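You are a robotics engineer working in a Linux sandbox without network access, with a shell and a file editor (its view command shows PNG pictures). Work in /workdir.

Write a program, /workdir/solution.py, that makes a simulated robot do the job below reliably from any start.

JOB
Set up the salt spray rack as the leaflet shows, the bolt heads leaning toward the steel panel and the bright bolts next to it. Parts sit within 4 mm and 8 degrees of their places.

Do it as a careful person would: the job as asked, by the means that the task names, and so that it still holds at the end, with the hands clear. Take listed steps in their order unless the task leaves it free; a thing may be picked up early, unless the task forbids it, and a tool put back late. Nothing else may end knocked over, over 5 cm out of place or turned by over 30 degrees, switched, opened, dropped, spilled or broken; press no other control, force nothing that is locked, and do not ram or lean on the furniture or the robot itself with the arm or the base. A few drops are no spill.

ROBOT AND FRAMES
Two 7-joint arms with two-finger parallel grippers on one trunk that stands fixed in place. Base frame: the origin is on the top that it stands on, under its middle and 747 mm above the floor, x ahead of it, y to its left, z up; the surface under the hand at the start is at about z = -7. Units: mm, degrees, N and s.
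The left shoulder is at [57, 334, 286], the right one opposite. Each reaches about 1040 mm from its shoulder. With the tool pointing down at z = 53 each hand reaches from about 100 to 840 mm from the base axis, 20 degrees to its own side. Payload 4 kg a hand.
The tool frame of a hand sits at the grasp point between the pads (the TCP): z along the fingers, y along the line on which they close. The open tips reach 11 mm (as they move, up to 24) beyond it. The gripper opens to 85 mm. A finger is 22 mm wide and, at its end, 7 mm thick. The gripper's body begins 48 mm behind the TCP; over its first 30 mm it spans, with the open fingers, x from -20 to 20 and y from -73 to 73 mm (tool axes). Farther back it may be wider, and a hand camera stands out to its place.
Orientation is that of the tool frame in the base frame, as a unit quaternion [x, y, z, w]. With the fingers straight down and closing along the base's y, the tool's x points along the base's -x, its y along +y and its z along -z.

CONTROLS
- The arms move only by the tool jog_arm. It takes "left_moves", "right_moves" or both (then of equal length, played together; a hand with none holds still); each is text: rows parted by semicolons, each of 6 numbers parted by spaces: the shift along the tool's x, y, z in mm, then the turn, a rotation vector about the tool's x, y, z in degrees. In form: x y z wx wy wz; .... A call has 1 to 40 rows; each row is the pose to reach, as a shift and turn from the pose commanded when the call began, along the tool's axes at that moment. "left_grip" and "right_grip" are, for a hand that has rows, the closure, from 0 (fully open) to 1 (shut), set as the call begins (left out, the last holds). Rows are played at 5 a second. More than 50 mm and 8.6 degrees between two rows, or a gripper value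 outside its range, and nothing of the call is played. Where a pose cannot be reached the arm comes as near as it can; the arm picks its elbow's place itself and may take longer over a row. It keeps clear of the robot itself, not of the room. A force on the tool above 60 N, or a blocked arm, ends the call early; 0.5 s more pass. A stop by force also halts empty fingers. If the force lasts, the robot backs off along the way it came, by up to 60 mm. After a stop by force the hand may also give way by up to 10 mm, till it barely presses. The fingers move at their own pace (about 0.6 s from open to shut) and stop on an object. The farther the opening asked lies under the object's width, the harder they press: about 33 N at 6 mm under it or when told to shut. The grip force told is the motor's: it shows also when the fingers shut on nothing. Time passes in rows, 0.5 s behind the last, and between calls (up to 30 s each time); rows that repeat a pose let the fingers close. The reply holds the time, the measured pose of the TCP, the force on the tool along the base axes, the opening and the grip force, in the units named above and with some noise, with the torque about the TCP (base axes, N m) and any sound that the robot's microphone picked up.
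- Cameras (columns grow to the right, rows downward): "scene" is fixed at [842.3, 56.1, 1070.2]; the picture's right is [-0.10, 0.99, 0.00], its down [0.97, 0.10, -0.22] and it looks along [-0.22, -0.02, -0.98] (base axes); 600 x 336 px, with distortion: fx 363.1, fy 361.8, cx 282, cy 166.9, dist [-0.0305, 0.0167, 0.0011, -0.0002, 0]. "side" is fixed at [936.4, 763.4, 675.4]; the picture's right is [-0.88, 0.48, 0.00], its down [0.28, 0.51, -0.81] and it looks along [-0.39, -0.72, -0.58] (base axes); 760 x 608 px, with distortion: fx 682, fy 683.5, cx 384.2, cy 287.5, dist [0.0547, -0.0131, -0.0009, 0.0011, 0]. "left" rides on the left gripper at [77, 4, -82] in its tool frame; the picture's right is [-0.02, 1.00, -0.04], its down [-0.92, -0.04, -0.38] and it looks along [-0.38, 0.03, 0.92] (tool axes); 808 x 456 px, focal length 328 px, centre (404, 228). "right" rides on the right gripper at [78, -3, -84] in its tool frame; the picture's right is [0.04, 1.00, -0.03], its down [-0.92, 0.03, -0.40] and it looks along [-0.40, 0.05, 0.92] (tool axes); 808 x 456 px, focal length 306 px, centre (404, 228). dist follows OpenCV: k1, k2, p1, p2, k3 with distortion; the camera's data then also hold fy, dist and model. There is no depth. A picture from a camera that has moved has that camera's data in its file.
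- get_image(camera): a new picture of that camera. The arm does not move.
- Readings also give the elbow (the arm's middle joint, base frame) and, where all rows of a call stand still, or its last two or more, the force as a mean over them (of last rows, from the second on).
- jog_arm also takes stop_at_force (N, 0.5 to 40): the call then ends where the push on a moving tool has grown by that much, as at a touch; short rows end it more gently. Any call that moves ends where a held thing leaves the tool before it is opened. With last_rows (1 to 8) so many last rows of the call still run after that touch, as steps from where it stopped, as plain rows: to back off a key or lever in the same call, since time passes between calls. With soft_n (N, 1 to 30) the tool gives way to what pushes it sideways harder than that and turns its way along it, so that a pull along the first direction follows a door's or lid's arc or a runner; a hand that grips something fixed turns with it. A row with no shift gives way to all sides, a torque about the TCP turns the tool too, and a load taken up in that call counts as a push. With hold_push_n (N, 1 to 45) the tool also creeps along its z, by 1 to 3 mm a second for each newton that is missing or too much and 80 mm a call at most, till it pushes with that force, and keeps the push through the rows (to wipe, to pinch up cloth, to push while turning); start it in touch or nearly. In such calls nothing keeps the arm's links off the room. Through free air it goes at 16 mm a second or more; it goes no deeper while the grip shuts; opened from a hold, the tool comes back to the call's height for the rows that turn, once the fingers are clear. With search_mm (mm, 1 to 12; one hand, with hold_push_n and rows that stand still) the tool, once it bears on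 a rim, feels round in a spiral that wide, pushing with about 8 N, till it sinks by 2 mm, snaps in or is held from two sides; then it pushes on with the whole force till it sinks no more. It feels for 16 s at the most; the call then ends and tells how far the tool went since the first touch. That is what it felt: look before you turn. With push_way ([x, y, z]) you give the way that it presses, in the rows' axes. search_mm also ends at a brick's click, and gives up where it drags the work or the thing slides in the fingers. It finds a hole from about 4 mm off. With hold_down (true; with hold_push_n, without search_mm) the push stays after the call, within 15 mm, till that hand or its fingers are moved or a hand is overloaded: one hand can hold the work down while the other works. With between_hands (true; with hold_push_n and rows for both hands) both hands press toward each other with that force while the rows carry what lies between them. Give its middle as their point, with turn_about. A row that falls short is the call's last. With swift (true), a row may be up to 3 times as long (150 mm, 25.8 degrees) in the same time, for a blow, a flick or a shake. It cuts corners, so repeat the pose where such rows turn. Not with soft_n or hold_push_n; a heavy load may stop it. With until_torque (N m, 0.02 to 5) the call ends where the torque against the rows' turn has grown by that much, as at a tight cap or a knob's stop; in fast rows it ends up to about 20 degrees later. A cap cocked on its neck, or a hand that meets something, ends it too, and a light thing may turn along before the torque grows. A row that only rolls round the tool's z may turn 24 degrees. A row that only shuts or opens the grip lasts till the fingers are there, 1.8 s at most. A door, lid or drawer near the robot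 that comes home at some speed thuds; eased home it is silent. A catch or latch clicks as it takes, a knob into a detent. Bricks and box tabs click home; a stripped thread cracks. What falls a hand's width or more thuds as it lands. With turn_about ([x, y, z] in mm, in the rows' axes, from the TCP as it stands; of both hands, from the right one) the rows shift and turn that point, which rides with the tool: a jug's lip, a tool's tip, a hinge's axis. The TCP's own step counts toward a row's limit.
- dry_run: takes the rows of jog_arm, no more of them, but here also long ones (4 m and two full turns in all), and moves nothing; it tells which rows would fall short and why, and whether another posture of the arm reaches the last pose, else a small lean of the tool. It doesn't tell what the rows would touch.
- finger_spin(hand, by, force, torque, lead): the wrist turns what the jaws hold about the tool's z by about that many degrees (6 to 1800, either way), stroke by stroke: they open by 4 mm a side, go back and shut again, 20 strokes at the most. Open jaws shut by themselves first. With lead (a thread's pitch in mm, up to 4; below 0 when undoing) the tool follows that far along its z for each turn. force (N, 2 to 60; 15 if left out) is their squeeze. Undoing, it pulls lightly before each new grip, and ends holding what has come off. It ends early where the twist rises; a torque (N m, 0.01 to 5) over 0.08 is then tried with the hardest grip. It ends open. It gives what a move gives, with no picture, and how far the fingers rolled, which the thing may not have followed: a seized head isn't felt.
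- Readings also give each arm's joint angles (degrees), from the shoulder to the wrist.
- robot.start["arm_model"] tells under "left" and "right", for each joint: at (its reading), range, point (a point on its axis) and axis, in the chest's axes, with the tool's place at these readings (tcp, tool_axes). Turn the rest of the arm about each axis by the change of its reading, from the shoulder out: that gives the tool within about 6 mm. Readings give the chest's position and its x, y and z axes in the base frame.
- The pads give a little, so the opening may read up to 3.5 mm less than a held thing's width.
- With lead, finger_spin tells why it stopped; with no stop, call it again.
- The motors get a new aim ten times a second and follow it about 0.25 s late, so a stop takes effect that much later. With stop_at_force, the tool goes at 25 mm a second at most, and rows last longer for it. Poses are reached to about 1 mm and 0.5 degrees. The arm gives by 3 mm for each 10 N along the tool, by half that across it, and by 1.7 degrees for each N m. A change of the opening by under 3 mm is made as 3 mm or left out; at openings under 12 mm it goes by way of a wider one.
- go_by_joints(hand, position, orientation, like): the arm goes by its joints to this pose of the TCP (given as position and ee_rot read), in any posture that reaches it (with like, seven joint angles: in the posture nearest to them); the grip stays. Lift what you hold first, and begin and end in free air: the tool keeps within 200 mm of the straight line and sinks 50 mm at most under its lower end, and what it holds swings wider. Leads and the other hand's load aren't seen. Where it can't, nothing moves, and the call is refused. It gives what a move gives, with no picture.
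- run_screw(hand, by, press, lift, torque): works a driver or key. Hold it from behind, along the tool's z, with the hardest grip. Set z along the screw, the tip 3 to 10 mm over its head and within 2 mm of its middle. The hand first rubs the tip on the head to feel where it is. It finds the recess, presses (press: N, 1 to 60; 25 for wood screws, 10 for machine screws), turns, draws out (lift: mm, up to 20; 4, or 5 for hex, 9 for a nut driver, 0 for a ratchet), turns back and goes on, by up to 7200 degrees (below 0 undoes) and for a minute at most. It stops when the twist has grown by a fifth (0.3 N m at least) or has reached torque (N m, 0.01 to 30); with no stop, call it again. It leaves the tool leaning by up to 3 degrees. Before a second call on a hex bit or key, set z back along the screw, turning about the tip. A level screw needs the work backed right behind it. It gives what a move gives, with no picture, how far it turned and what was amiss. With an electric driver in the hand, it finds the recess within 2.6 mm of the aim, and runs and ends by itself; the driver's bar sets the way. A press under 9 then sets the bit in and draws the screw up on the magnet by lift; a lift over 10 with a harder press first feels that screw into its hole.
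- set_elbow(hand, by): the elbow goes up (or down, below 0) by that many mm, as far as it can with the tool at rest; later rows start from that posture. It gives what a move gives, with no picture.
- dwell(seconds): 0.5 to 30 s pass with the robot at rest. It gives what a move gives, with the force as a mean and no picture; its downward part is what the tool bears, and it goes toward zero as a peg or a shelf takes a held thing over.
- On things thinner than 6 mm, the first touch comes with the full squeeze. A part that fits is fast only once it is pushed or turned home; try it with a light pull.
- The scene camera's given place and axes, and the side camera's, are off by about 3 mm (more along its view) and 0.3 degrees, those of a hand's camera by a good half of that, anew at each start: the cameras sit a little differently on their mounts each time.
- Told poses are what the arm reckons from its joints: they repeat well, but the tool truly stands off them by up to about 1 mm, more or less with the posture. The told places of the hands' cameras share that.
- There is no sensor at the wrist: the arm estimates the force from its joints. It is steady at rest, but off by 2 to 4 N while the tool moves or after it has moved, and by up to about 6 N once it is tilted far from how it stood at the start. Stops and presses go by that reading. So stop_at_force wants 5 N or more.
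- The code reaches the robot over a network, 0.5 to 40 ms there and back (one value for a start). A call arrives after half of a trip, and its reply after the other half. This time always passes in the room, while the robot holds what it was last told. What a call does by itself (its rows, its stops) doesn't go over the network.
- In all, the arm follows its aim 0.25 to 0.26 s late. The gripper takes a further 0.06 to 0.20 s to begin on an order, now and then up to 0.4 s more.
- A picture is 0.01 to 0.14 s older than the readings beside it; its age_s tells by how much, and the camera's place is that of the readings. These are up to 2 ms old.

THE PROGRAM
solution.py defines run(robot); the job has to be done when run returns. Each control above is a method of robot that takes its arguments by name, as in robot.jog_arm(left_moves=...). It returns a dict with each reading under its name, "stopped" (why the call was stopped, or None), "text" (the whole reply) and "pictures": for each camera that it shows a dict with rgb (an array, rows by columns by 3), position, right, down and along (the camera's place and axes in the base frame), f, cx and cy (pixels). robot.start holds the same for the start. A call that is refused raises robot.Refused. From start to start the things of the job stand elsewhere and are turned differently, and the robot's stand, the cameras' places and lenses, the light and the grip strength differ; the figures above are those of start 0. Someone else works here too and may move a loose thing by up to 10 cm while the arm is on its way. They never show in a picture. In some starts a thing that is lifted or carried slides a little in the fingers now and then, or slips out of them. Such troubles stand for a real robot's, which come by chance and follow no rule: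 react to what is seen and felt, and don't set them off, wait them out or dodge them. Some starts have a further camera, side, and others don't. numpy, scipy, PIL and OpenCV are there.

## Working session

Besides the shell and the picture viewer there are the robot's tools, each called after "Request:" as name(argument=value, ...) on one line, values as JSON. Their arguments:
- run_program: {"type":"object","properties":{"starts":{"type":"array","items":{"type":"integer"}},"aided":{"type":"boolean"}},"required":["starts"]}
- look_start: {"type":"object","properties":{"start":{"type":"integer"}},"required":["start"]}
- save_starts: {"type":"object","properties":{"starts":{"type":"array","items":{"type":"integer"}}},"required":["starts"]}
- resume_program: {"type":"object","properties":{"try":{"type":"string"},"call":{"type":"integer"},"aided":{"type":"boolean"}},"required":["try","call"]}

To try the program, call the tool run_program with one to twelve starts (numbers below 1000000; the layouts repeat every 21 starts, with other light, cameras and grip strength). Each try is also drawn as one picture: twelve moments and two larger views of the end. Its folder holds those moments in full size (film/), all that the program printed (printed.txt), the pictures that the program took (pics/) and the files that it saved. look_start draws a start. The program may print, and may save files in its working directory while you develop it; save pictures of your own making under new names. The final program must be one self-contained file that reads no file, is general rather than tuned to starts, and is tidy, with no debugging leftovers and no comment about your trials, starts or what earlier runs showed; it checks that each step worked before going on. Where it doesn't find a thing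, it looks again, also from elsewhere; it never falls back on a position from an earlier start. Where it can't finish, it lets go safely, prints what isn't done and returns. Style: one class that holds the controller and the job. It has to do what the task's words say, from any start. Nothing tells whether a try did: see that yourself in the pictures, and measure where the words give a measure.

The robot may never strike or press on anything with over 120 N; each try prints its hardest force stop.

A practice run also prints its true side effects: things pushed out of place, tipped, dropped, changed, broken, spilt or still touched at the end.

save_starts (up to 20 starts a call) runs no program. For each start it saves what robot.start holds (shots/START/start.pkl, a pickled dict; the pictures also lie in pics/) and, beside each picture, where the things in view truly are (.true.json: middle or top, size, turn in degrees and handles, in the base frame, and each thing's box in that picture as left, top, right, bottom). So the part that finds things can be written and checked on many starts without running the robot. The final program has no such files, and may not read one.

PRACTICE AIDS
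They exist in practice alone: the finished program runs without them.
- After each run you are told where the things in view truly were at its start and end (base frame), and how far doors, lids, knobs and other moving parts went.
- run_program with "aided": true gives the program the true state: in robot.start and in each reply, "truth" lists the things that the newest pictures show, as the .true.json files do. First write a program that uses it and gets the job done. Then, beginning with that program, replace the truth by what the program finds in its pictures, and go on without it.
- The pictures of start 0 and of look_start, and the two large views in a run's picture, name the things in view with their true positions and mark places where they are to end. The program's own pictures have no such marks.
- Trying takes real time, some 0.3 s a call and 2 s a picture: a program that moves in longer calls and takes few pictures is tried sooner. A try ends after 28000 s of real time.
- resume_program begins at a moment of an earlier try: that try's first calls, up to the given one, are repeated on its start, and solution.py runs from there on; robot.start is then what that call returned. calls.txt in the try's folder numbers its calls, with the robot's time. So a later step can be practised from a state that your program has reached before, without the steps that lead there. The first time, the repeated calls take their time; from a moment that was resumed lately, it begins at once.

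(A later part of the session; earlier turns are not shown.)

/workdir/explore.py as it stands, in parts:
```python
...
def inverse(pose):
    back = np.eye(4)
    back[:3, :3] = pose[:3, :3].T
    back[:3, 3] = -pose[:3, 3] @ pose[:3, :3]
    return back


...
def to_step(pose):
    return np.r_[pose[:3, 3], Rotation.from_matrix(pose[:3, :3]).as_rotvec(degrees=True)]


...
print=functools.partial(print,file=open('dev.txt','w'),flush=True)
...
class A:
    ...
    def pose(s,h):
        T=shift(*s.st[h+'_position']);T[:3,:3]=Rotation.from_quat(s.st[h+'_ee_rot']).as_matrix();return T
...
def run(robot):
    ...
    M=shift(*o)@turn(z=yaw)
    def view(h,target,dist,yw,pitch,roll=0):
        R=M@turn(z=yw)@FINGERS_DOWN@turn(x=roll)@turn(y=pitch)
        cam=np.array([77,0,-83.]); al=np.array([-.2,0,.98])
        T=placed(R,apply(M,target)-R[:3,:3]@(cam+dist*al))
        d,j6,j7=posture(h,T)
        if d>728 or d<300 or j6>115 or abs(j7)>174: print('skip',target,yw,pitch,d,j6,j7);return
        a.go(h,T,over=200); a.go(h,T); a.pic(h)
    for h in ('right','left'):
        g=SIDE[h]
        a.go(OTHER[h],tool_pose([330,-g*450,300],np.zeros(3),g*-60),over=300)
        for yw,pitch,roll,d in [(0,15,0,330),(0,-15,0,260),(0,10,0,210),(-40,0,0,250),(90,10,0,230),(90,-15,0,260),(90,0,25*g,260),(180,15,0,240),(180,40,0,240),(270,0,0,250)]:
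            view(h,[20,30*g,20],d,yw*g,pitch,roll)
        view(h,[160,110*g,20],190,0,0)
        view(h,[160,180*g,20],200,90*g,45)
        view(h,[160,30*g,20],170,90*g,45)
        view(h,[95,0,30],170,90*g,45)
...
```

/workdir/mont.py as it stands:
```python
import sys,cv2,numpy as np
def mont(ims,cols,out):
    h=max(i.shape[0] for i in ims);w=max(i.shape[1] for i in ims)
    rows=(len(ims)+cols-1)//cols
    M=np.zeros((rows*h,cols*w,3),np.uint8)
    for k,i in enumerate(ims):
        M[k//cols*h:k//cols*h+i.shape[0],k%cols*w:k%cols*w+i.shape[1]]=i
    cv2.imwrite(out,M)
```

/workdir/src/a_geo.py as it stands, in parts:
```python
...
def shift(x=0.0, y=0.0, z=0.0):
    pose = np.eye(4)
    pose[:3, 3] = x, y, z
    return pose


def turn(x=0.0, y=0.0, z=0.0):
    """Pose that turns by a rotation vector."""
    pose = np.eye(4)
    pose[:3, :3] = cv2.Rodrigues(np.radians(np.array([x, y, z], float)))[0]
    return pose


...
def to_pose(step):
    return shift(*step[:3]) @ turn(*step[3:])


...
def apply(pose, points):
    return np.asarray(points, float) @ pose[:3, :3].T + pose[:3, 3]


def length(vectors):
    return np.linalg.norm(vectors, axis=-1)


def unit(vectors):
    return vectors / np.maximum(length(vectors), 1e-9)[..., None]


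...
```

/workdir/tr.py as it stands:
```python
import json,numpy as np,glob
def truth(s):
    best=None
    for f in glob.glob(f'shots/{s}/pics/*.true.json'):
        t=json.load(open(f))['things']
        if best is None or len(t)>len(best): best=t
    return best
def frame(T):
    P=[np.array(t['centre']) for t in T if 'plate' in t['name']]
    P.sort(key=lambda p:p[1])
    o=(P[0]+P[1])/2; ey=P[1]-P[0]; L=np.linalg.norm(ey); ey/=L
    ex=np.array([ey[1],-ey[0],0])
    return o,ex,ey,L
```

```bash
cd /workdir; grep -A13 fine runs/005_start8/dev.txt | sed 's/\] \[[-0-9., ]*\] \[[-0-9. ]*\] \[/] [/' ; grep -v None runs/005_start8/dev.txt; head -22 runs/005_start8/dev.txt | grep -v ' 1 None'; grep -B7 fine runs/005_start8/dev.txt | awk '{print $NF}' | tr '\n' ' '
```

```text
fine
right 1 None [-0.33 -0.72 -0.01  0.   -0.   -0.11] [0.6, 1.0, 1.0] 85.2
right 1 None [ 0.91  0.56 -0.01  0.   -0.   -0.11] [0.7, 0.3, 1.0] 85.2
right 1 None [-0.72 -0.58 -0.01  0.   -0.   -0.11] [0.5, 1.0, 0.7] 85.2
right 1 None [ 0.31  0.62 -0.41  0.   -0.   -0.11] [0.7, 0.2, 0.8] 85.2
right 1 None [-0.75 -0.08  0.19  0.   -0.   -0.11] [0.7, -0.1, 0.9] 85.2
right 1 None [ 0.97 -0.05  0.3  -0.    0.    0.46] [1.2, 0.4, 1.5] 85.2
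right 1 None [ 0.08 -0.29 -0.41  0.   -0.   -0.11] [0.8, 1.3, 1.4] 85.2
right 1 None [-0.42  0.23  0.19  0.   -0.   -0.11] [0.5, 0.1, 0.8] 85.2
right 1 None [-0.32 -0.16 -0.91  0.   -0.   -0.11] [1.3, 0.4, 1.3] 85.2
right 1 None [ 0.08 -0.08  0.69  0.12  0.11 -0.11] [0.9, -0.1, 0.8] 85.2
right 1 None [ 0.05  0.65 -0.31  0.11 -0.    0.57] [1.4, 1.6, 0.5] 85.2
right 1 None [-0.34 -0.26  0.69  0.01  0.11 -0.11] [0.1, 0.3, 0.2] 85.2
right 1 None [ 0.97 -0.19 -0.31  0.01  0.11 -0.11] [1.2, -0.3, 1.3] 85.2
--
fine
left 1 None [-0.42 -0.63 -0.87 -0.01 -0.11  0.11] [0.6, -0.1, 1.2] 85.2
left 1 None [-0.36  0.98  0.22 -0.01 -0.11  0.11] [0.4, -0.7, 0.1] 85.2
left 1 None [ 0.53 -0.13  0.22 -0.01 -0.12 -0.58] [-0.4, -0.8, -0.7] 85.2
left 1 None [-0.65  0.1   0.13  0.02  0.46 -0.  ] [0.5, -1.0, 1.2] 85.2
left 1 None [ 0.62 -0.24  0.22 -0.01 -0.11  0.  ] [-0.1, -0.7, 2.6] 85.2
left 1 None [-0.38 -0.06 -0.67 -0.   -0.   -0.11] [-0.1, -1.2, 2.3] 85.2
left 1 None [-0.22 -0.3  -0.27 -0.01 -0.11 -0.11] [1.7, -0.5, 2.2] 85.2
left 1 None [ 0.61  0.36  0.32 -0.   -0.11  0.57] [0.6, -0.2, 1.8] 85.2
left 1 None [-0.55  0.55  0.22 -0.    0.    0.  ] [1.0, -0.4, -0.2] 85.2
left 1 None [ 0.72 -0.86  0.63 -0.    0.    0.  ] [0.4, -0.2, -0.8] 85.2
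left 1 None [-0.05  0.54 -0.58 -0.    0.    0.  ] [1.2, -0.3, -0.1] 85.2
left 1 None [-0.66  0.46  0.32 -0.    0.    0.  ] [1.1, -0.3, -1.4] 85.2
left 1 None [ 0.42 -0.75  0.33 -0.    0.    0.  ] [0.9, -0.5, -1.5] 85.2
skip [0, -200.0, 60] -110.0 50 273.3413312257977 26.163682335506586 165.49861013754926
skip [130, -330.0, 30] -180.0 50 145.88336532464257 76.97354376787368 -170.2386017876926
skip [-50, -380.0, 60] -180.0 60 105.24977475553521 38.064598028906815 125.38135814228129
fine
skip [20, 30.0, 20] 180.0 40 274.7775602617407 59.153613054823396 -150.5885483323572
skip [130, 330.0, 30] 180.0 50 204.58620776532914 55.12434329421126 -147.80980587146442
skip [-50, 380.0, 60] 180.0 60 127.17483750294078 36.440103333519914 -131.51247266635252
fine
left 10 None [-0.19 -0.12 -0.3   0.11 -0.2   0.26] [-35.3, -0.1, -11.0, 108.1, -0.1, 72.1, 144.1] [439.  75. 120.] [0.7, -1.4, 1.5] 85.2
right 10 None [ 0.13  0.06 -1.17 -0.19 -0.07 -0.04] [24.4, 54.6, -18.3, 32.4, 5.0, 105.9, 138.3] [709. 107. 135.] [0.6, 1.6, 0.7] 85.2
right 6 None [-0.19 -0.36  1.38  0.3   0.17 -0.17] [35.8, 28.6, -16.8, 92.5, 25.5, 53.8, 109.8] [518.  62.  97.] [1.0, -0.4, 0.2] 85.2
right 7 None [ 0.06  0.08  0.16 -0.21 -0.44  0.23] [21.4, 52.2, -23.1, 59.4, 11.3, 78.8, 134.1] [641.  80. 130.] [1.3, 0.6, 2.8] 85.2
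right 10 None [-0.48  0.22  0.2   0.3   0.21 -0.04] [22.6, 42.6, -30.3, 71.2, 20.8, 71.3, 161.3] [604.  73. 159.] [0.2, -0.5, 0.7] 85.2
right 20 None [-0.11 -1.14  0.23  0.21 -0.    0.12] [25.9, 29.7, -4.2, 95.9, -8.0, 48.7, 59.9] [502.  51.  35.] [0.2, 0.2, 1.2] 85.2
right 6 None [-0.19  0.12 -0.07 -0.39 -0.01 -0.12] [46.3, 46.1, 3.0, 58.0, 7.1, 87.7, 38.9] [649.  93.  25.] [0.5, -0.6, 1.7] 85.2
right 6 None [-0.74 -0.59  0.82 -0.22 -0.01 -0.18] [62.6, 21.9, 7.7, 110.1, 30.2, 40.0, 6.1] [434.  58. -18.] [-0.5, -0.8, 0.2] 85.2
right 15 None [-0.   -0.22  0.2   0.   -0.08  0.22] [66.4, 27.6, 20.6, 101.4, 4.2, 43.8, -57.2] [480.  57. -93.] [1.0, -1.5, 1.2] 85.2
right 7 None [ 0.16  0.46  0.2   0.02  0.2  -0.21] [107.5, 40.0, 47.9, 119.8, 27.1, 22.3, -100.6] [ 390.   67. -145.] [-1.2, -1.6, -1.3] 85.2
right 19 None [-0.58 -0.13 -0.5  -0.33 -0.15  0.21] [61.5, 41.8, 39.8, 74.9, -26.2, 72.4, -117.0] [ 597.   72. -154.] [0.3, -0.4, 1.3] 85.2
right 36 None [-0.16  0.2   0.4   0.11 -0.12  0.04] [12.9, 54.4, -21.7, 55.5, 18.2, 72.9, 142.7] [655.  75. 139.] [1.1, -0.1, 2.5] 85.2
70.0 55.2 40.0 30.0 20.0 10.0 0.0 fine -- 70.4 55.2 40.4 30.4 20.4 10.4 0.0 fine 
```

```bash
cd /workdir; python3 - <<'E'
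s=open('explore.py').read()
s=s[:s.index("    for h in ('right','left'):")]+'''
    h='right'
    view(h,[20,-30,20],230,0,0)
    def j(rows,**k):
        p0=a.pose(h)
        a.st=robot.jog_arm(right_moves=rows,**k)
        print(rows[-24:],k,a.st['right_position'],a.st['right_ee_rot'],to_step(inverse(p0)@a.pose(h))[:3].round(1),a.st['t'])
    for i in range(3): j('0 0 0 0 0 0')
    for i in range(2): a.st=robot.dwell(seconds=1); print(a.st['right_position'])
    for i in range(8): j('0.2 0 0 0 0 0')
    for i in range(2): a.st=robot.dwell(seconds=1); print(a.st['right_position'])
    for i in range(6): j('-0.2 0 0 0 0 0')
    for i in range(4): j('0 0.05 0 0 0 0')
    for i in range(5): j('0 0 2 0 0 0')
    for i in range(4): j('0 0 -2 0 0 0;0 0 -2 0 0 0;0 0 -2 0 0 0')
    for i in range(4): j('0 0 3 0 0 0',stop_at_force=6)
    for i in range(3): j('0 0 -30 0 0 0');j('0 0 30 0 0 0')
'''
open('solution.py','w').write(s)
E
```

```text
(no output)
```

Request:
run_program(starts=[1], aided=true)

```text
start 1: the program ran to its end; ended at 39 s after 47 calls; force stops 0; side effects: none; picture: runs/006_start1/film.png
truly, at the start (base frame, mm): notched side plate middle [405.0, -150.0, 46.0], turned 92.0 degrees; sloping specimen bar middle [562.0, -51.0, 18.0], turned 92.0 degrees; bright specimen bolt middle [506.0, 343.0, 27.0], turned 62.0 degrees; bright specimen bolt middle [549.0, -245.0, 29.0], turned 49.0 degrees; bright specimen bolt middle [580.0, -177.0, 27.0], turned 28.0 degrees; fog measuring tube middle [477.0, -116.0, 49.0], turned 13.0 degrees; fog funnel middle [360.0, -322.0, 52.0], turned -127.0 degrees; notched side plate middle [393.0, 255.0, 46.0], turned 92.0 degrees; sloping specimen bar middle [556.0, 166.0, 18.0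], turned 92.0 degrees; black specimen bolt middle [560.0, 378.0, 27.0], turned 169.0 degrees; black specimen bolt middle [550.0, -285.0, 29.0], turned -162.0 degrees; black specimen bolt middle [539.0, 490.0, 19.0], turned 142.0 degrees; fog measuring tube middle [483.0, 481.0, 41.0], turned 42.0 degrees; fog funnel middle [336.0, 441.0, 52.0], turned -153.0 degrees; steel reference panel middle [488.0, 249.0, 43.0], turned 92.0 degrees; spray rack base middle [421.0, 53.0, 21.0], turned 92.0 degrees
truly, at the end (base frame, mm): notched side plate middle [405.0, -150.0, 46.0], turned 92.0 degrees; sloping specimen bar middle [562.0, -51.0, 18.0], turned 92.0 degrees; bright specimen bolt middle [506.0, 343.0, 27.0], turned 62.0 degrees; bright specimen bolt middle [549.0, -245.0, 29.0], turned 49.0 degrees; bright specimen bolt middle [580.0, -177.0, 27.0], turned 28.0 degrees; fog measuring tube middle [477.0, -116.0, 49.0], turned 13.0 degrees; fog funnel middle [360.0, -322.0, 52.0], turned -127.0 degrees; notched side plate middle [393.0, 255.0, 46.0], turned 92.0 degrees; sloping specimen bar middle [556.0, 166.0, 18.0], turned 92.0 degrees; black specimen bolt middle [560.0, 378.0, 27.0], turned 169.0 degrees; black specimen bolt middle [550.0, -285.0, 29.0], turned -162.0 degrees; black specimen bolt middle [539.0, 490.0, 19.0], turned 142.0 degrees; fog measuring tube middle [483.0, 481.0, 41.0], turned 42.0 degrees; fog funnel middle [336.0, 441.0, 52.0], turned -153.0 degrees; steel reference panel middle [488.0, 249.0, 43.0], turned 92.0 degrees; spray rack base middle [421.0, 53.0, 21.0], turned 92.0 degrees
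```

```bash
cd /workdir; cat runs/006_start1/dev.txt
```

```text
right 8 None [-0.65 -0.4  -0.2   0.23  0.12  0.14] [18.5, 44.1, -43.5, 81.0, 31.3, 67.1, 115.8] [564.  66. 120.] [0.7, 0.1, 0.9] 85.2
right 1 None [ 0.64 -0.06  0.1  -0.34 -0.01  0.14] [18.8, 44.3, -43.3, 80.5, 31.4, 67.8, 115.8] [564.  66. 120.] [0.1, -0.6, 1.0] 85.2
0 0 0 0 0 0 {} [451.5, 23.9, 164.0] [-0.016, 1.0, -0.003, 0.0] [ 0.  -0.2 -0.5] 3.8
0 0 0 0 0 0 {} [451.5, 23.9, 163.9] [-0.016, 1.0, -0.003, 0.0] [-0.   0.   0.1] 4.5
0 0 0 0 0 0 {} [451.5, 23.9, 163.9] [-0.016, 1.0, -0.003, 0.0] [0. 0. 0.] 5.2
[451.5, 23.9, 163.9]
[451.5, 23.9, 163.9]
0.2 0 0 0 0 0 {} [451.5, 23.9, 163.9] [-0.016, 1.0, -0.003, 0.0] [0. 0. 0.] 8.9
0.2 0 0 0 0 0 {} [451.5, 23.9, 163.9] [-0.016, 1.0, -0.003, 0.0] [0. 0. 0.] 9.7
0.2 0 0 0 0 0 {} [451.5, 23.9, 163.9] [-0.016, 1.0, -0.003, 0.0] [0. 0. 0.] 10.4
0.2 0 0 0 0 0 {} [450.6, 24.1, 163.9] [-0.016, 1.0, -0.003, 0.0] [ 0.9  0.2 -0. ] 11.1
0.2 0 0 0 0 0 {} [450.6, 24.1, 163.9] [-0.016, 1.0, -0.003, 0.0] [0. 0. 0.] 11.8
0.2 0 0 0 0 0 {} [450.6, 24.1, 163.9] [-0.016, 1.0, -0.003, 0.0] [0. 0. 0.] 12.5
0.2 0 0 0 0 0 {} [450.6, 24.1, 163.9] [-0.016, 1.0, -0.003, 0.0] [0. 0. 0.] 13.2
0.2 0 0 0 0 0 {} [450.6, 24.1, 163.9] [-0.016, 1.0, -0.003, 0.0] [0. 0. 0.] 13.9
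[450.6, 24.1, 163.9]
[450.6, 24.1, 163.9]
-0.2 0 0 0 0 0 {} [450.6, 24.1, 163.9] [-0.016, 1.0, -0.003, 0.0] [0. 0. 0.] 17.7
-0.2 0 0 0 0 0 {} [450.6, 24.1, 163.9] [-0.016, 1.0, -0.003, 0.0] [0. 0. 0.] 18.4
-0.2 0 0 0 0 0 {} [450.6, 24.1, 163.9] [-0.016, 1.0, -0.003, 0.0] [0. 0. 0.] 19.1
-0.2 0 0 0 0 0 {} [450.6, 24.1, 163.9] [-0.016, 1.0, -0.003, 0.0] [0. 0. 0.] 19.8
-0.2 0 0 0 0 0 {} [450.6, 24.1, 163.9] [-0.016, 1.0, -0.003, 0.0] [0. 0. 0.] 20.5
-0.2 0 0 0 0 0 {} [451.6, 23.8, 163.8] [-0.016, 1.0, -0.003, 0.0] [-1.  -0.3  0.1] 21.2
0 0.05 0 0 0 0 {} [451.5, 23.9, 163.7] [-0.016, 1.0, -0.003, 0.0] [0.1 0.1 0.1] 22.0
0 0.05 0 0 0 0 {} [451.5, 23.9, 163.8] [-0.016, 1.0, -0.003, 0.0] [ 0.  -0.  -0.1] 22.7
0 0.05 0 0 0 0 {} [451.5, 23.9, 163.8] [-0.016, 1.0, -0.003, 0.0] [0. 0. 0.] 23.4
0 0.05 0 0 0 0 {} [451.5, 23.9, 163.8] [-0.016, 1.0, -0.003, 0.0] [0. 0. 0.] 24.1
0 0 2 0 0 0 {} [451.3, 23.8, 161.6] [-0.016, 1.0, -0.003, 0.0] [ 0.2 -0.1  2.2] 24.8
0 0 2 0 0 0 {} [451.3, 23.9, 159.9] [-0.016, 1.0, -0.003, 0.0] [-0.   0.1  1.7] 25.5
0 0 2 0 0 0 {} [450.6, 23.9, 157.8] [-0.016, 1.0, -0.003, 0.0] [0.7 0.  2.1] 26.2
0 0 2 0 0 0 {} [450.9, 23.9, 156.0] [-0.016, 1.0, -0.003, 0.0] [-0.3  0.   1.8] 27.0
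0 0 2 0 0 0 {} [450.9, 23.9, 153.8] [-0.016, 1.0, -0.003, 0.0] [-0.   0.   2.2] 27.7
 0 -2 0 0 0;0 0 -2 0 0 0 {} [451.0, 23.8, 155.6] [-0.016, 1.0, -0.003, 0.0] [-0.1 -0.1 -1.8] 28.8
 0 -2 0 0 0;0 0 -2 0 0 0 {} [451.0, 23.7, 157.7] [-0.016, 1.0, -0.003, 0.0] [ 0.  -0.1 -2.1] 29.9
 0 -2 0 0 0;0 0 -2 0 0 0 {} [450.9, 23.8, 159.9] [-0.016, 1.0, -0.003, 0.0] [ 0.1  0.1 -2.2] 31.0
 0 -2 0 0 0;0 0 -2 0 0 0 {} [450.8, 23.5, 161.8] [-0.016, 1.0, -0.003, 0.0] [ 0.1 -0.3 -1.9] 32.1
0 0 3 0 0 0 {'stop_at_force': 6} [450.9, 23.3, 158.2] [-0.016, 1.0, -0.003, 0.0] [-0.1 -0.2  3.6] 32.9
0 0 3 0 0 0 {'stop_at_force': 6} [451.0, 23.8, 156.2] [-0.016, 1.0, -0.003, 0.0] [-0.1  0.5  2. ] 33.6
0 0 3 0 0 0 {'stop_at_force': 6} [450.9, 24.0, 152.9] [-0.016, 1.0, -0.003, 0.0] [0.1 0.2 3.3] 34.3
0 0 3 0 0 0 {'stop_at_force': 6} [450.5, 23.5, 149.6] [-0.016, 1.0, -0.003, 0.0] [ 0.4 -0.5  3.3] 35.0
0 0 -30 0 0 0 {} [450.9, 23.9, 180.5] [-0.015, 1.0, -0.002, 0.001] [ -0.4   0.2 -30.9] 35.7
0 0 30 0 0 0 {} [450.5, 23.8, 149.8] [-0.016, 1.0, -0.003, 0.0] [ 0.5  0.  30.7] 36.4
0 0 -30 0 0 0 {} [450.6, 23.7, 180.0] [-0.015, 1.0, -0.002, 0.001] [ -0.1  -0.3 -30.2] 37.1
0 0 30 0 0 0 {} [450.3, 24.3, 150.2] [-0.016, 1.0, -0.003, 0.0] [ 0.3  0.7 29.8] 37.9
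0 0 -30 0 0 0 {} [450.6, 24.2, 179.9] [-0.015, 1.0, -0.002, 0.001] [ -0.3  -0.3 -29.7] 38.6
0 0 30 0 0 0 {} [451.0, 24.0, 150.1] [-0.016, 1.0, -0.003, 0.0] [-0.3 -0.1 29.8] 39.3
```

```bash
cd /workdir
python3 - <<'E'
import pickle,cv2
from mont import mont
L=pickle.load(open('runs/005_start8/log.pkl','rb'))
ims=[]
for i in [11,12,13,15,18,41,43,44,45,47]:
    im=L[i]['pic']['rgb'][:330,:,::-1].copy();cv2.putText(im,str(i),(5,20),0,.7,(0,255,255),2);ims.append(im)
mont(ims,2,'v/a.png');print(len(L))
E
```

```text
56
```

View /workdir/v/a.png

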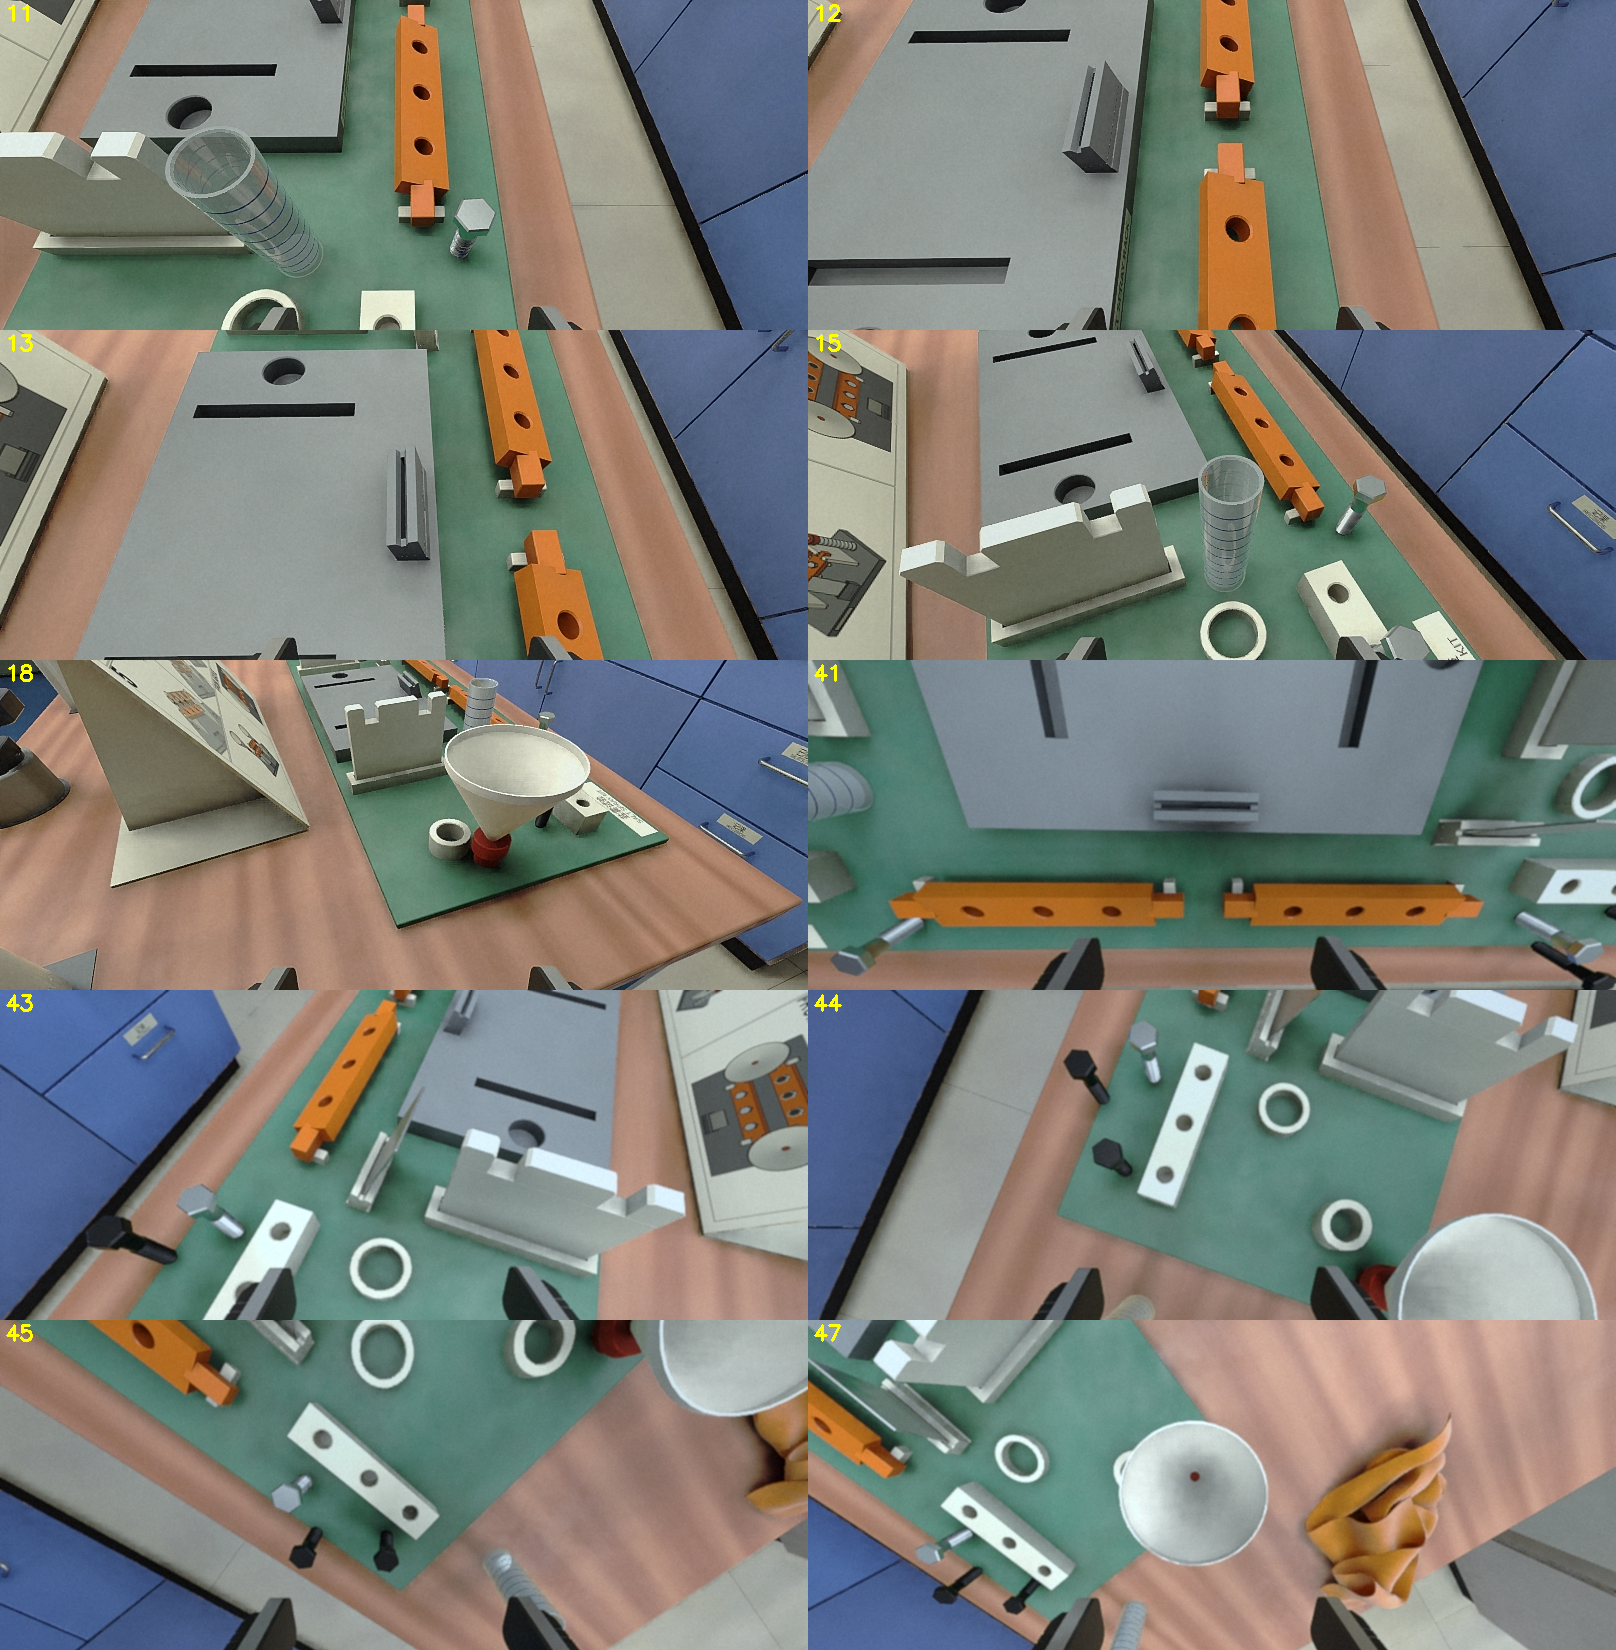

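```bash
cd /workdir; cat > src/b_shapes.py <<'E'

# ---------------------------------------------------------------- shapes
# A shape has convex solids (corner points), edges (point, direction) and rounds (point on the
# axis, axis, radius, slope), whose outline depends on where they are seen from.

def piece(solids=(), edges=(), rounds=()):
    return Record(solids=list(solids), edges=np.reshape(edges, (-1, 6)), rounds=np.reshape(rounds, (-1, 8)))


def union(*pieces):
    return piece([solid for p in pieces for solid in p.solids],
                 np.vstack([p.edges for p in pieces]), np.vstack([p.rounds for p in pieces]))


def moved(shape, pose, scale=1.0):
    def carry(rows):
        rows = rows.copy()
        rows[:, :3] = apply(pose, rows[:, :3] * scale)
        rows[:, 3:6] = rows[:, 3:6] @ pose[:3, :3].T
        rows[:, 6:7] *= scale
        return rows
    return piece([apply(pose, solid * scale) for solid in shape.solids], carry(shape.edges), carry(shape.rounds))


def spread(size, pitch):
    """Fractions that divide a stretch evenly."""
    count = int(size / pitch + 0.37)
    return (np.arange(count) + 0.5) / max(count, 1)


def lines(starts, ends, pitch):
    return piece(edges=[np.r_[a + t * (b - a), unit(b - a)]
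                        for a, b in zip(starts, ends) for t in spread(length(b - a), pitch)])


def level(outline, z):
    return np.array([(x, y, z) for x, y in outline], float)


def loop(outline, z, pitch=3.0):
    return lines(level(outline, z), np.roll(level(outline, z), 1, axis=0), pitch)


def rectangle(x0, x1, y0, y1):
    return [(x0, y0), (x1, y0), (x1, y1), (x0, y1)]


def polygon(radius, corners):
    angles = np.arange(corners) * 2 * np.pi / corners
    return np.c_[np.cos(angles), np.sin(angles)] * radius


def block(outline, z0, z1):
    return piece([np.vstack([level(outline, z0), level(outline, z1)])])


def frame(outline, z0, z1, pitch=3.0):
    return union(loop(outline, z0, pitch), loop(outline, z1, pitch),
                 lines(level(outline, z0), level(outline, z1), pitch))


def prism(outline, z0, z1, pitch=3.0):
    return union(block(outline, z0, z1), frame(outline, z0, z1, pitch))


def circle(radius, z, x=0.0, y=0.0):
    ring = level(polygon(1.0, int(12.37 + 1.5 * radius)), 0)
    return piece(edges=np.c_[ring * radius + (x, y, z), np.cross(Z, ring)])


def cone(r0, z0, r1, z1):
    corners = 12 if max(r0, r1) < 25 else 20
    solid = np.vstack([level(polygon(r0, corners), z0), level(polygon(r1, corners), z1)])
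    return piece([solid], rounds=[(0, 0, z0 + t * (z1 - z0), 0, 0, 1, r0 + t * (r1 - r0), (r1 - r0) / (z1 - z0))
                                  for t in spread(z1 - z0, 3.0)])


def skin(corners, pitch):
    """Points all over the surface of a convex solid."""
    points = [corners]
    for a, b, c in corners[ConvexHull(corners).simplices]:
        n = int(2 * max(length(b - a), length(c - a)) / pitch) + 1
        i, j = np.triu_indices(n + 1)
        points.append(a + np.outer(i / n, b - a) + np.outer((j - i) / n, c - a))
    points = np.vstack(points)
    keep = np.unique(np.round(points / pitch), axis=0, return_index=True)[1]
    return points[np.union1d(keep, np.arange(len(corners)))]


def finish(shape, scale=1.0, pitch=None):
    """Scales a shape and adds what sight lines and clearances are computed from."""
    shape = moved(shape, np.eye(4), scale)
    shape.planes = [np.unique(ConvexHull(solid).equations.round(5), axis=0) for solid in shape.solids]
    shape.low = np.array([solid.min(axis=0) for solid in shape.solids])
    shape.high = np.array([solid.max(axis=0) for solid in shape.solids])
    shape.corners = np.vstack(shape.solids)
    if pitch:
        shape.skin = np.vstack([skin(solid, pitch) for solid in shape.solids])
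    return shape


def contour(shape, eye):
    """Edge points and their directions for an eye given in the shape's frame."""
    centre, axis, radius, slope = np.split(shape.rounds, [3, 6, 7], axis=1)
    height = np.sum((eye - centre) * axis, axis=1, keepdims=True)
    toward = eye - centre - height * axis
    cos = (radius + slope * height) / np.maximum(length(toward)[:, None], 1e-6)
    seen = np.abs(cos[:, 0]) < 0.97
    rows = [shape.edges]
    for side in (1, -1):
        out = cos * unit(toward) + side * np.sqrt(np.maximum(1 - cos ** 2, 0)) * np.cross(axis, unit(toward))
        rows.append(np.c_[centre + radius * out, unit(axis + slope * out)][seen])
    rows = np.vstack(rows)
    return rows[:, :3], rows[:, 3:]


def hidden(points, eye, bodies, margin=-0.15):
    """Which points have a body (shape, pose), grown by the margin, between them and the eye."""
    covered = np.zeros(len(points), bool)
    for shape, pose in bodies:
        start, end = apply(inverse(pose), points), apply(inverse(pose), eye)
        rays = unit(start - end)
        middles = (shape.low + shape.high) / 2 - end
        radii = length(shape.high - shape.low) / 2 + abs(margin)
        near = length(middles) ** 2 - (rays @ middles.T) ** 2 < radii ** 2
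        for k in np.flatnonzero(near.any(axis=0)):
            index = np.flatnonzero(near[:, k] & ~covered)
            normals, offsets = shape.planes[k][:, :3], shape.planes[k][:, 3] - margin
            outside = start[index] @ normals.T + offsets
            rate = end @ normals.T + offsets - outside
            at = -outside / np.where(np.abs(rate) < 1e-9, 1e-9, rate)
            enter = np.where(rate <= -1e-9, at, 0).max(axis=1, initial=0)
            leave = np.where(rate > -1e-9, at, 1).min(axis=1, initial=1)
            covered[index] = enter < leave
    return covered


def distances(points, bodies, limit):
    """About how far each point is from the nearest body, up to a limit; negative inside."""
    nearest = np.full(len(points), float(limit))
    for shape, pose in bodies:
        local = apply(inverse(pose), points)
        close = np.all((shape.low - limit < local.max(axis=0)) & (shape.high + limit > local.min(axis=0)), axis=1)
        for k in np.flatnonzero(close):
            index = np.arange(len(local))
            for axis in (2, 1, 0):
                along = local[index, axis]
                index = index[(along > shape.low[k, axis] - limit) & (along < shape.high[k, axis] + limit)]
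            outside = (local[index] @ shape.planes[k][:, :3].T + shape.planes[k][:, 3]).max(axis=1)
            nearest[index] = np.minimum(nearest[index], outside)
    return nearest

E
cat > src/d_vision.py <<'E'

# ---------------------------------------------------------------- fitting shapes to pictures

def make_view(picture):
    """A picture as a pinhole camera with its colour gradients."""
    rgb = np.ascontiguousarray(picture["rgb"], dtype=np.uint8)
    focal, centre = picture["f"], np.array([picture["cx"], picture["cy"]]) - 0.5
    if "dist" in picture:
        lens = np.array([[focal, 0, centre[0]], [0, picture.get("fy", focal), centre[1]], [0, 0, 1]])
        ideal = lens.copy()
        ideal[1, 1] = focal
        rgb = cv2.undistort(rgb, lens, np.asarray(picture["dist"], float), None, ideal)
    pose = shift(*picture["position"])
    pose[:3, :3] = Rotation.from_matrix(np.c_[picture["right"], picture["down"], picture["along"]]).as_matrix()
    smooth = cv2.GaussianBlur(rgb.astype(np.float32), (0, 0), 0.8)
    slopes = [cv2.Sobel(smooth, -1, dx, 1 - dx, scale=0.125) for dx in (1, 0)]
    noise = float(np.median(length(slopes[0][::3, ::3])))
    return Record(rgb=smooth, slopes=slopes, faint=max(2.0, 2.0 * noise), pose=pose, focal=focal, centre=centre,
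                  clear=np.ones(rgb.shape[:2], np.uint8))


def project(view, points):
    local = apply(inverse(view.pose), points)
    return local[..., :2] / np.maximum(local[..., 2:], 1.0) * view.focal + view.centre


def sample(image, pixels, outside=0.0):
    """Values of an image at any array of pixel places."""
    flat = np.reshape(pixels, (-1, 2)).astype(np.float32)
    padded = np.vstack([flat, np.zeros((1024 - len(flat) % 1024, 2), np.float32)]).reshape(-1, 1024, 2)
    values = cv2.remap(image, np.clip(padded, -9, 9999), None, cv2.INTER_LINEAR, borderValue=(outside,) * 4)
    return values.reshape(-1, *image.shape[2:])[:len(flat)].reshape(*pixels.shape[:-1], *image.shape[2:])


def visible_edges(view, shape, pose, others=()):
    eye = view.pose[:3, 3]
    points, directions = contour(shape, apply(inverse(pose), eye))
    keep = sample(view.clear, project(view, apply(pose, points))) > 0
    keep &= np.abs(np.sum(unit(apply(pose, points) - eye) * (directions @ pose[:3, :3].T), axis=1)) < 0.985
    keep[keep] = ~hidden(apply(pose, points[keep]), eye, [(shape, pose)])
    keep[keep] = ~hidden(apply(pose, points[keep]), eye, others)
    return points[keep], directions[keep]


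def edge_offsets(view, points, directions, reach):
    """For each model edge point: its normal in the picture and how far along it the picture's edge lies."""
    pixels = project(view, points)
    along = unit(project(view, points + 0.1 * directions) - pixels)
    normal = np.c_[-along[:, 1], along[:, 0]]
    steps = np.arange(-np.ceil(reach) - 1, np.ceil(reach) + 1.5)
    places = pixels[:, None] + steps[:, None] * normal[:, None]
    places = places + np.reshape([-1.0, 1.0], (2, 1, 1, 1)) * along[:, None]
    gx, gy = (sample(slope, places).mean(axis=0) for slope in view.slopes)
    across = length(gx * normal[:, None, :1] + gy * normal[:, None, 1:])
    lengthwise = length(gx * along[:, None, :1] + gy * along[:, None, 1:])
    before, here, after = across[:, :-2], across[:, 1:-1], across[:, 2:]
    peak = (here >= before) & (here > after) & (here > view.faint) & (lengthwise[:, 1:-1] < 0.5 * here)
    offsets = steps[1:-1] + np.clip(0.5 * (before - after) / np.minimum(before + after - 2 * here, -1e-6), -0.5, 0.5)
    merit = peak * np.sqrt(np.minimum(here, 40)) * np.exp(-(offsets / reach) ** 2)
    best = np.arange(len(points)), merit.argmax(axis=1)
    return normal, offsets[best], np.where(peak[best], here[best], 0)


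def edge_equations(view, points, directions, pose, reach):
    """Linear equations for a small step of the pose (in its own axes): rows, pixel offsets and weights."""
    normal, offsets, strength = edge_offsets(view, apply(pose, points), directions @ pose[:3, :3].T, reach)
    to_camera = inverse(view.pose) @ pose
    local = apply(to_camera, points)
    push = np.c_[normal, -np.sum(normal * local[:, :2], axis=1) / local[:, 2]] * view.focal / local[:, 2:]
    push = push @ to_camera[:3, :3]
    return np.c_[push, np.radians(np.cross(points, push))], offsets, np.minimum(strength / 12, 1)


def robust_step(rows, offsets, weights, stiffness, pull, softness):
    step = np.zeros(len(pull))
    for scale in (2.0, 1.4, 1.0, 1.0):
        trust = weights / (1 + ((offsets - rows @ step) / (scale * softness)) ** 2) ** 2
        information = rows.T @ (rows * trust[:, None]) + stiffness
        step = np.linalg.solve(information, rows.T @ (trust * offsets) + pull)
    return step, information


def fit(shape, pose, views, others=(), slack=(8, 8, 8, 8, 8, 8), reaches=(6, 4, 3, 2, 2)):
    """Moves a shape until its edges lie on those in the pictures. Slack is the doubt about the given pose."""
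    start, stiffness = pose, np.diag(np.asarray(slack, float) ** -2)
    for count, reach in enumerate(reaches):
        if count % 2 == 0:
            edges = [visible_edges(view, shape, pose, others) for view in views]
        parts = [edge_equations(view, *seen, pose, reach) for view, seen in zip(views, edges)]
        rows, offsets, weights = (np.concatenate(column) for column in zip(*parts))
        step, information = robust_step(rows, offsets, weights, stiffness,
                                        stiffness @ to_step(inverse(pose) @ start), reach / 2)
        pose = pose @ to_pose(step)
    hits = np.array([np.sum((w > 0) & (np.abs(o - r @ step) < 1.0)) for r, o, w in parts])
    counts = np.array([len(o) for _, o, _ in parts])
    return Record(pose=pose, match=hits.sum() / max(counts.sum(), 1), hits=hits, counts=counts,
                  doubt=np.sqrt(np.diag(np.linalg.inv(information))))

E
cat > geofit.py <<'E'
import pickle,json,os,sys
exec(open('src/a_geo.py').read()+open('src/b_shapes.py').read()+open('src/d_vision.py').read())
from mont import mont
np.set_printoptions(suppress=True,precision=2,linewidth=200)
def draw(view,items,box=None,k=3):
    im=np.ascontiguousarray(view.raw[...,::-1])
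    if box is None:
        P=np.vstack([project(view,apply(p,s.corners)) for s,p in items]);box=np.r_[np.maximum(P.min(0)-12,0),np.minimum(P.max(0)+12,[808,456])].astype(int)
    x0,y0,x1,y1=box
    if x1-x0<5 or y1-y0<5: return np.zeros((5,5,3),np.uint8)
    if k>20: k=k/max(x1-x0,y1-y0)
    im=cv2.resize(im[y0:y1,x0:x1],None,fx=k,fy=k,interpolation=cv2.INTER_CUBIC)
    for s,p in items:
        pts,_=visible_edges(view,s,p)
        for u in project(view,apply(p,pts)):
            cv2.circle(im,tuple((((u-[x0,y0]+.5)*k-.5)*16).astype(int).tolist()),18,(255,0,255),-1,cv2.LINE_AA,4)
    return im
def load(run):
    L=pickle.load(open(f'runs/{run}/log.pkl','rb'));V=[]
    for l in L:
        v=make_view(l['pic']);v.raw=l['pic']['rgb'];v.hand=l['hand'];v.told=v.pose.copy();v.tool=l['tool'];v.width=l['width'];V.append(v)
    return V
E
cat > g1.py <<'E'
exec(open('geofit.py').read())
from tr import *
V=load('005_start8')
T=truth(8);o,ex,ey,L=frame_=__import__('tr').frame(T);s=L/430
M=shift(o[0],o[1],o[2]-47*s)@turn(z=np.degrees(np.arctan2(ex[1],ex[0])))@shift(x=4*s)
def rect(v,z,u0,u1,v0,v1,k):
    U,W=np.meshgrid(np.arange(u0,u1,1/k),np.arange(v0,v1,1/k),indexing='ij')
    out=sample(np.ascontiguousarray(v.raw[...,::-1]),project(v,apply(M,s*np.stack([U,W,U*0+z],-1)))).copy()
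    for u in range(-200,300,20):
        for w in range(-500,500,20):
            if u0<=u<u1 and v0<=w<v1: cv2.circle(out,(int((w-v0)*k),int((u-u0)*k)),3 if u%100==0 and w%100==0 else 1,(0,0,255),-1)
    return out
mont([rect(V[i],12,-80,240,160,440,2) for i in (43,44,45)],3,'v/a.png')
v=V[12];cv2.imwrite('v/b.png',np.hstack([cv2.resize(V[12].raw[50:190,240:470,::-1],None,fx=4,fy=4,interpolation=2),cv2.resize(V[18].raw[60:220,430:600,::-1],None,fx=3.5,fy=3.5,interpolation=2)]))
E
python3 g1.py
```

```text
(no output)
```

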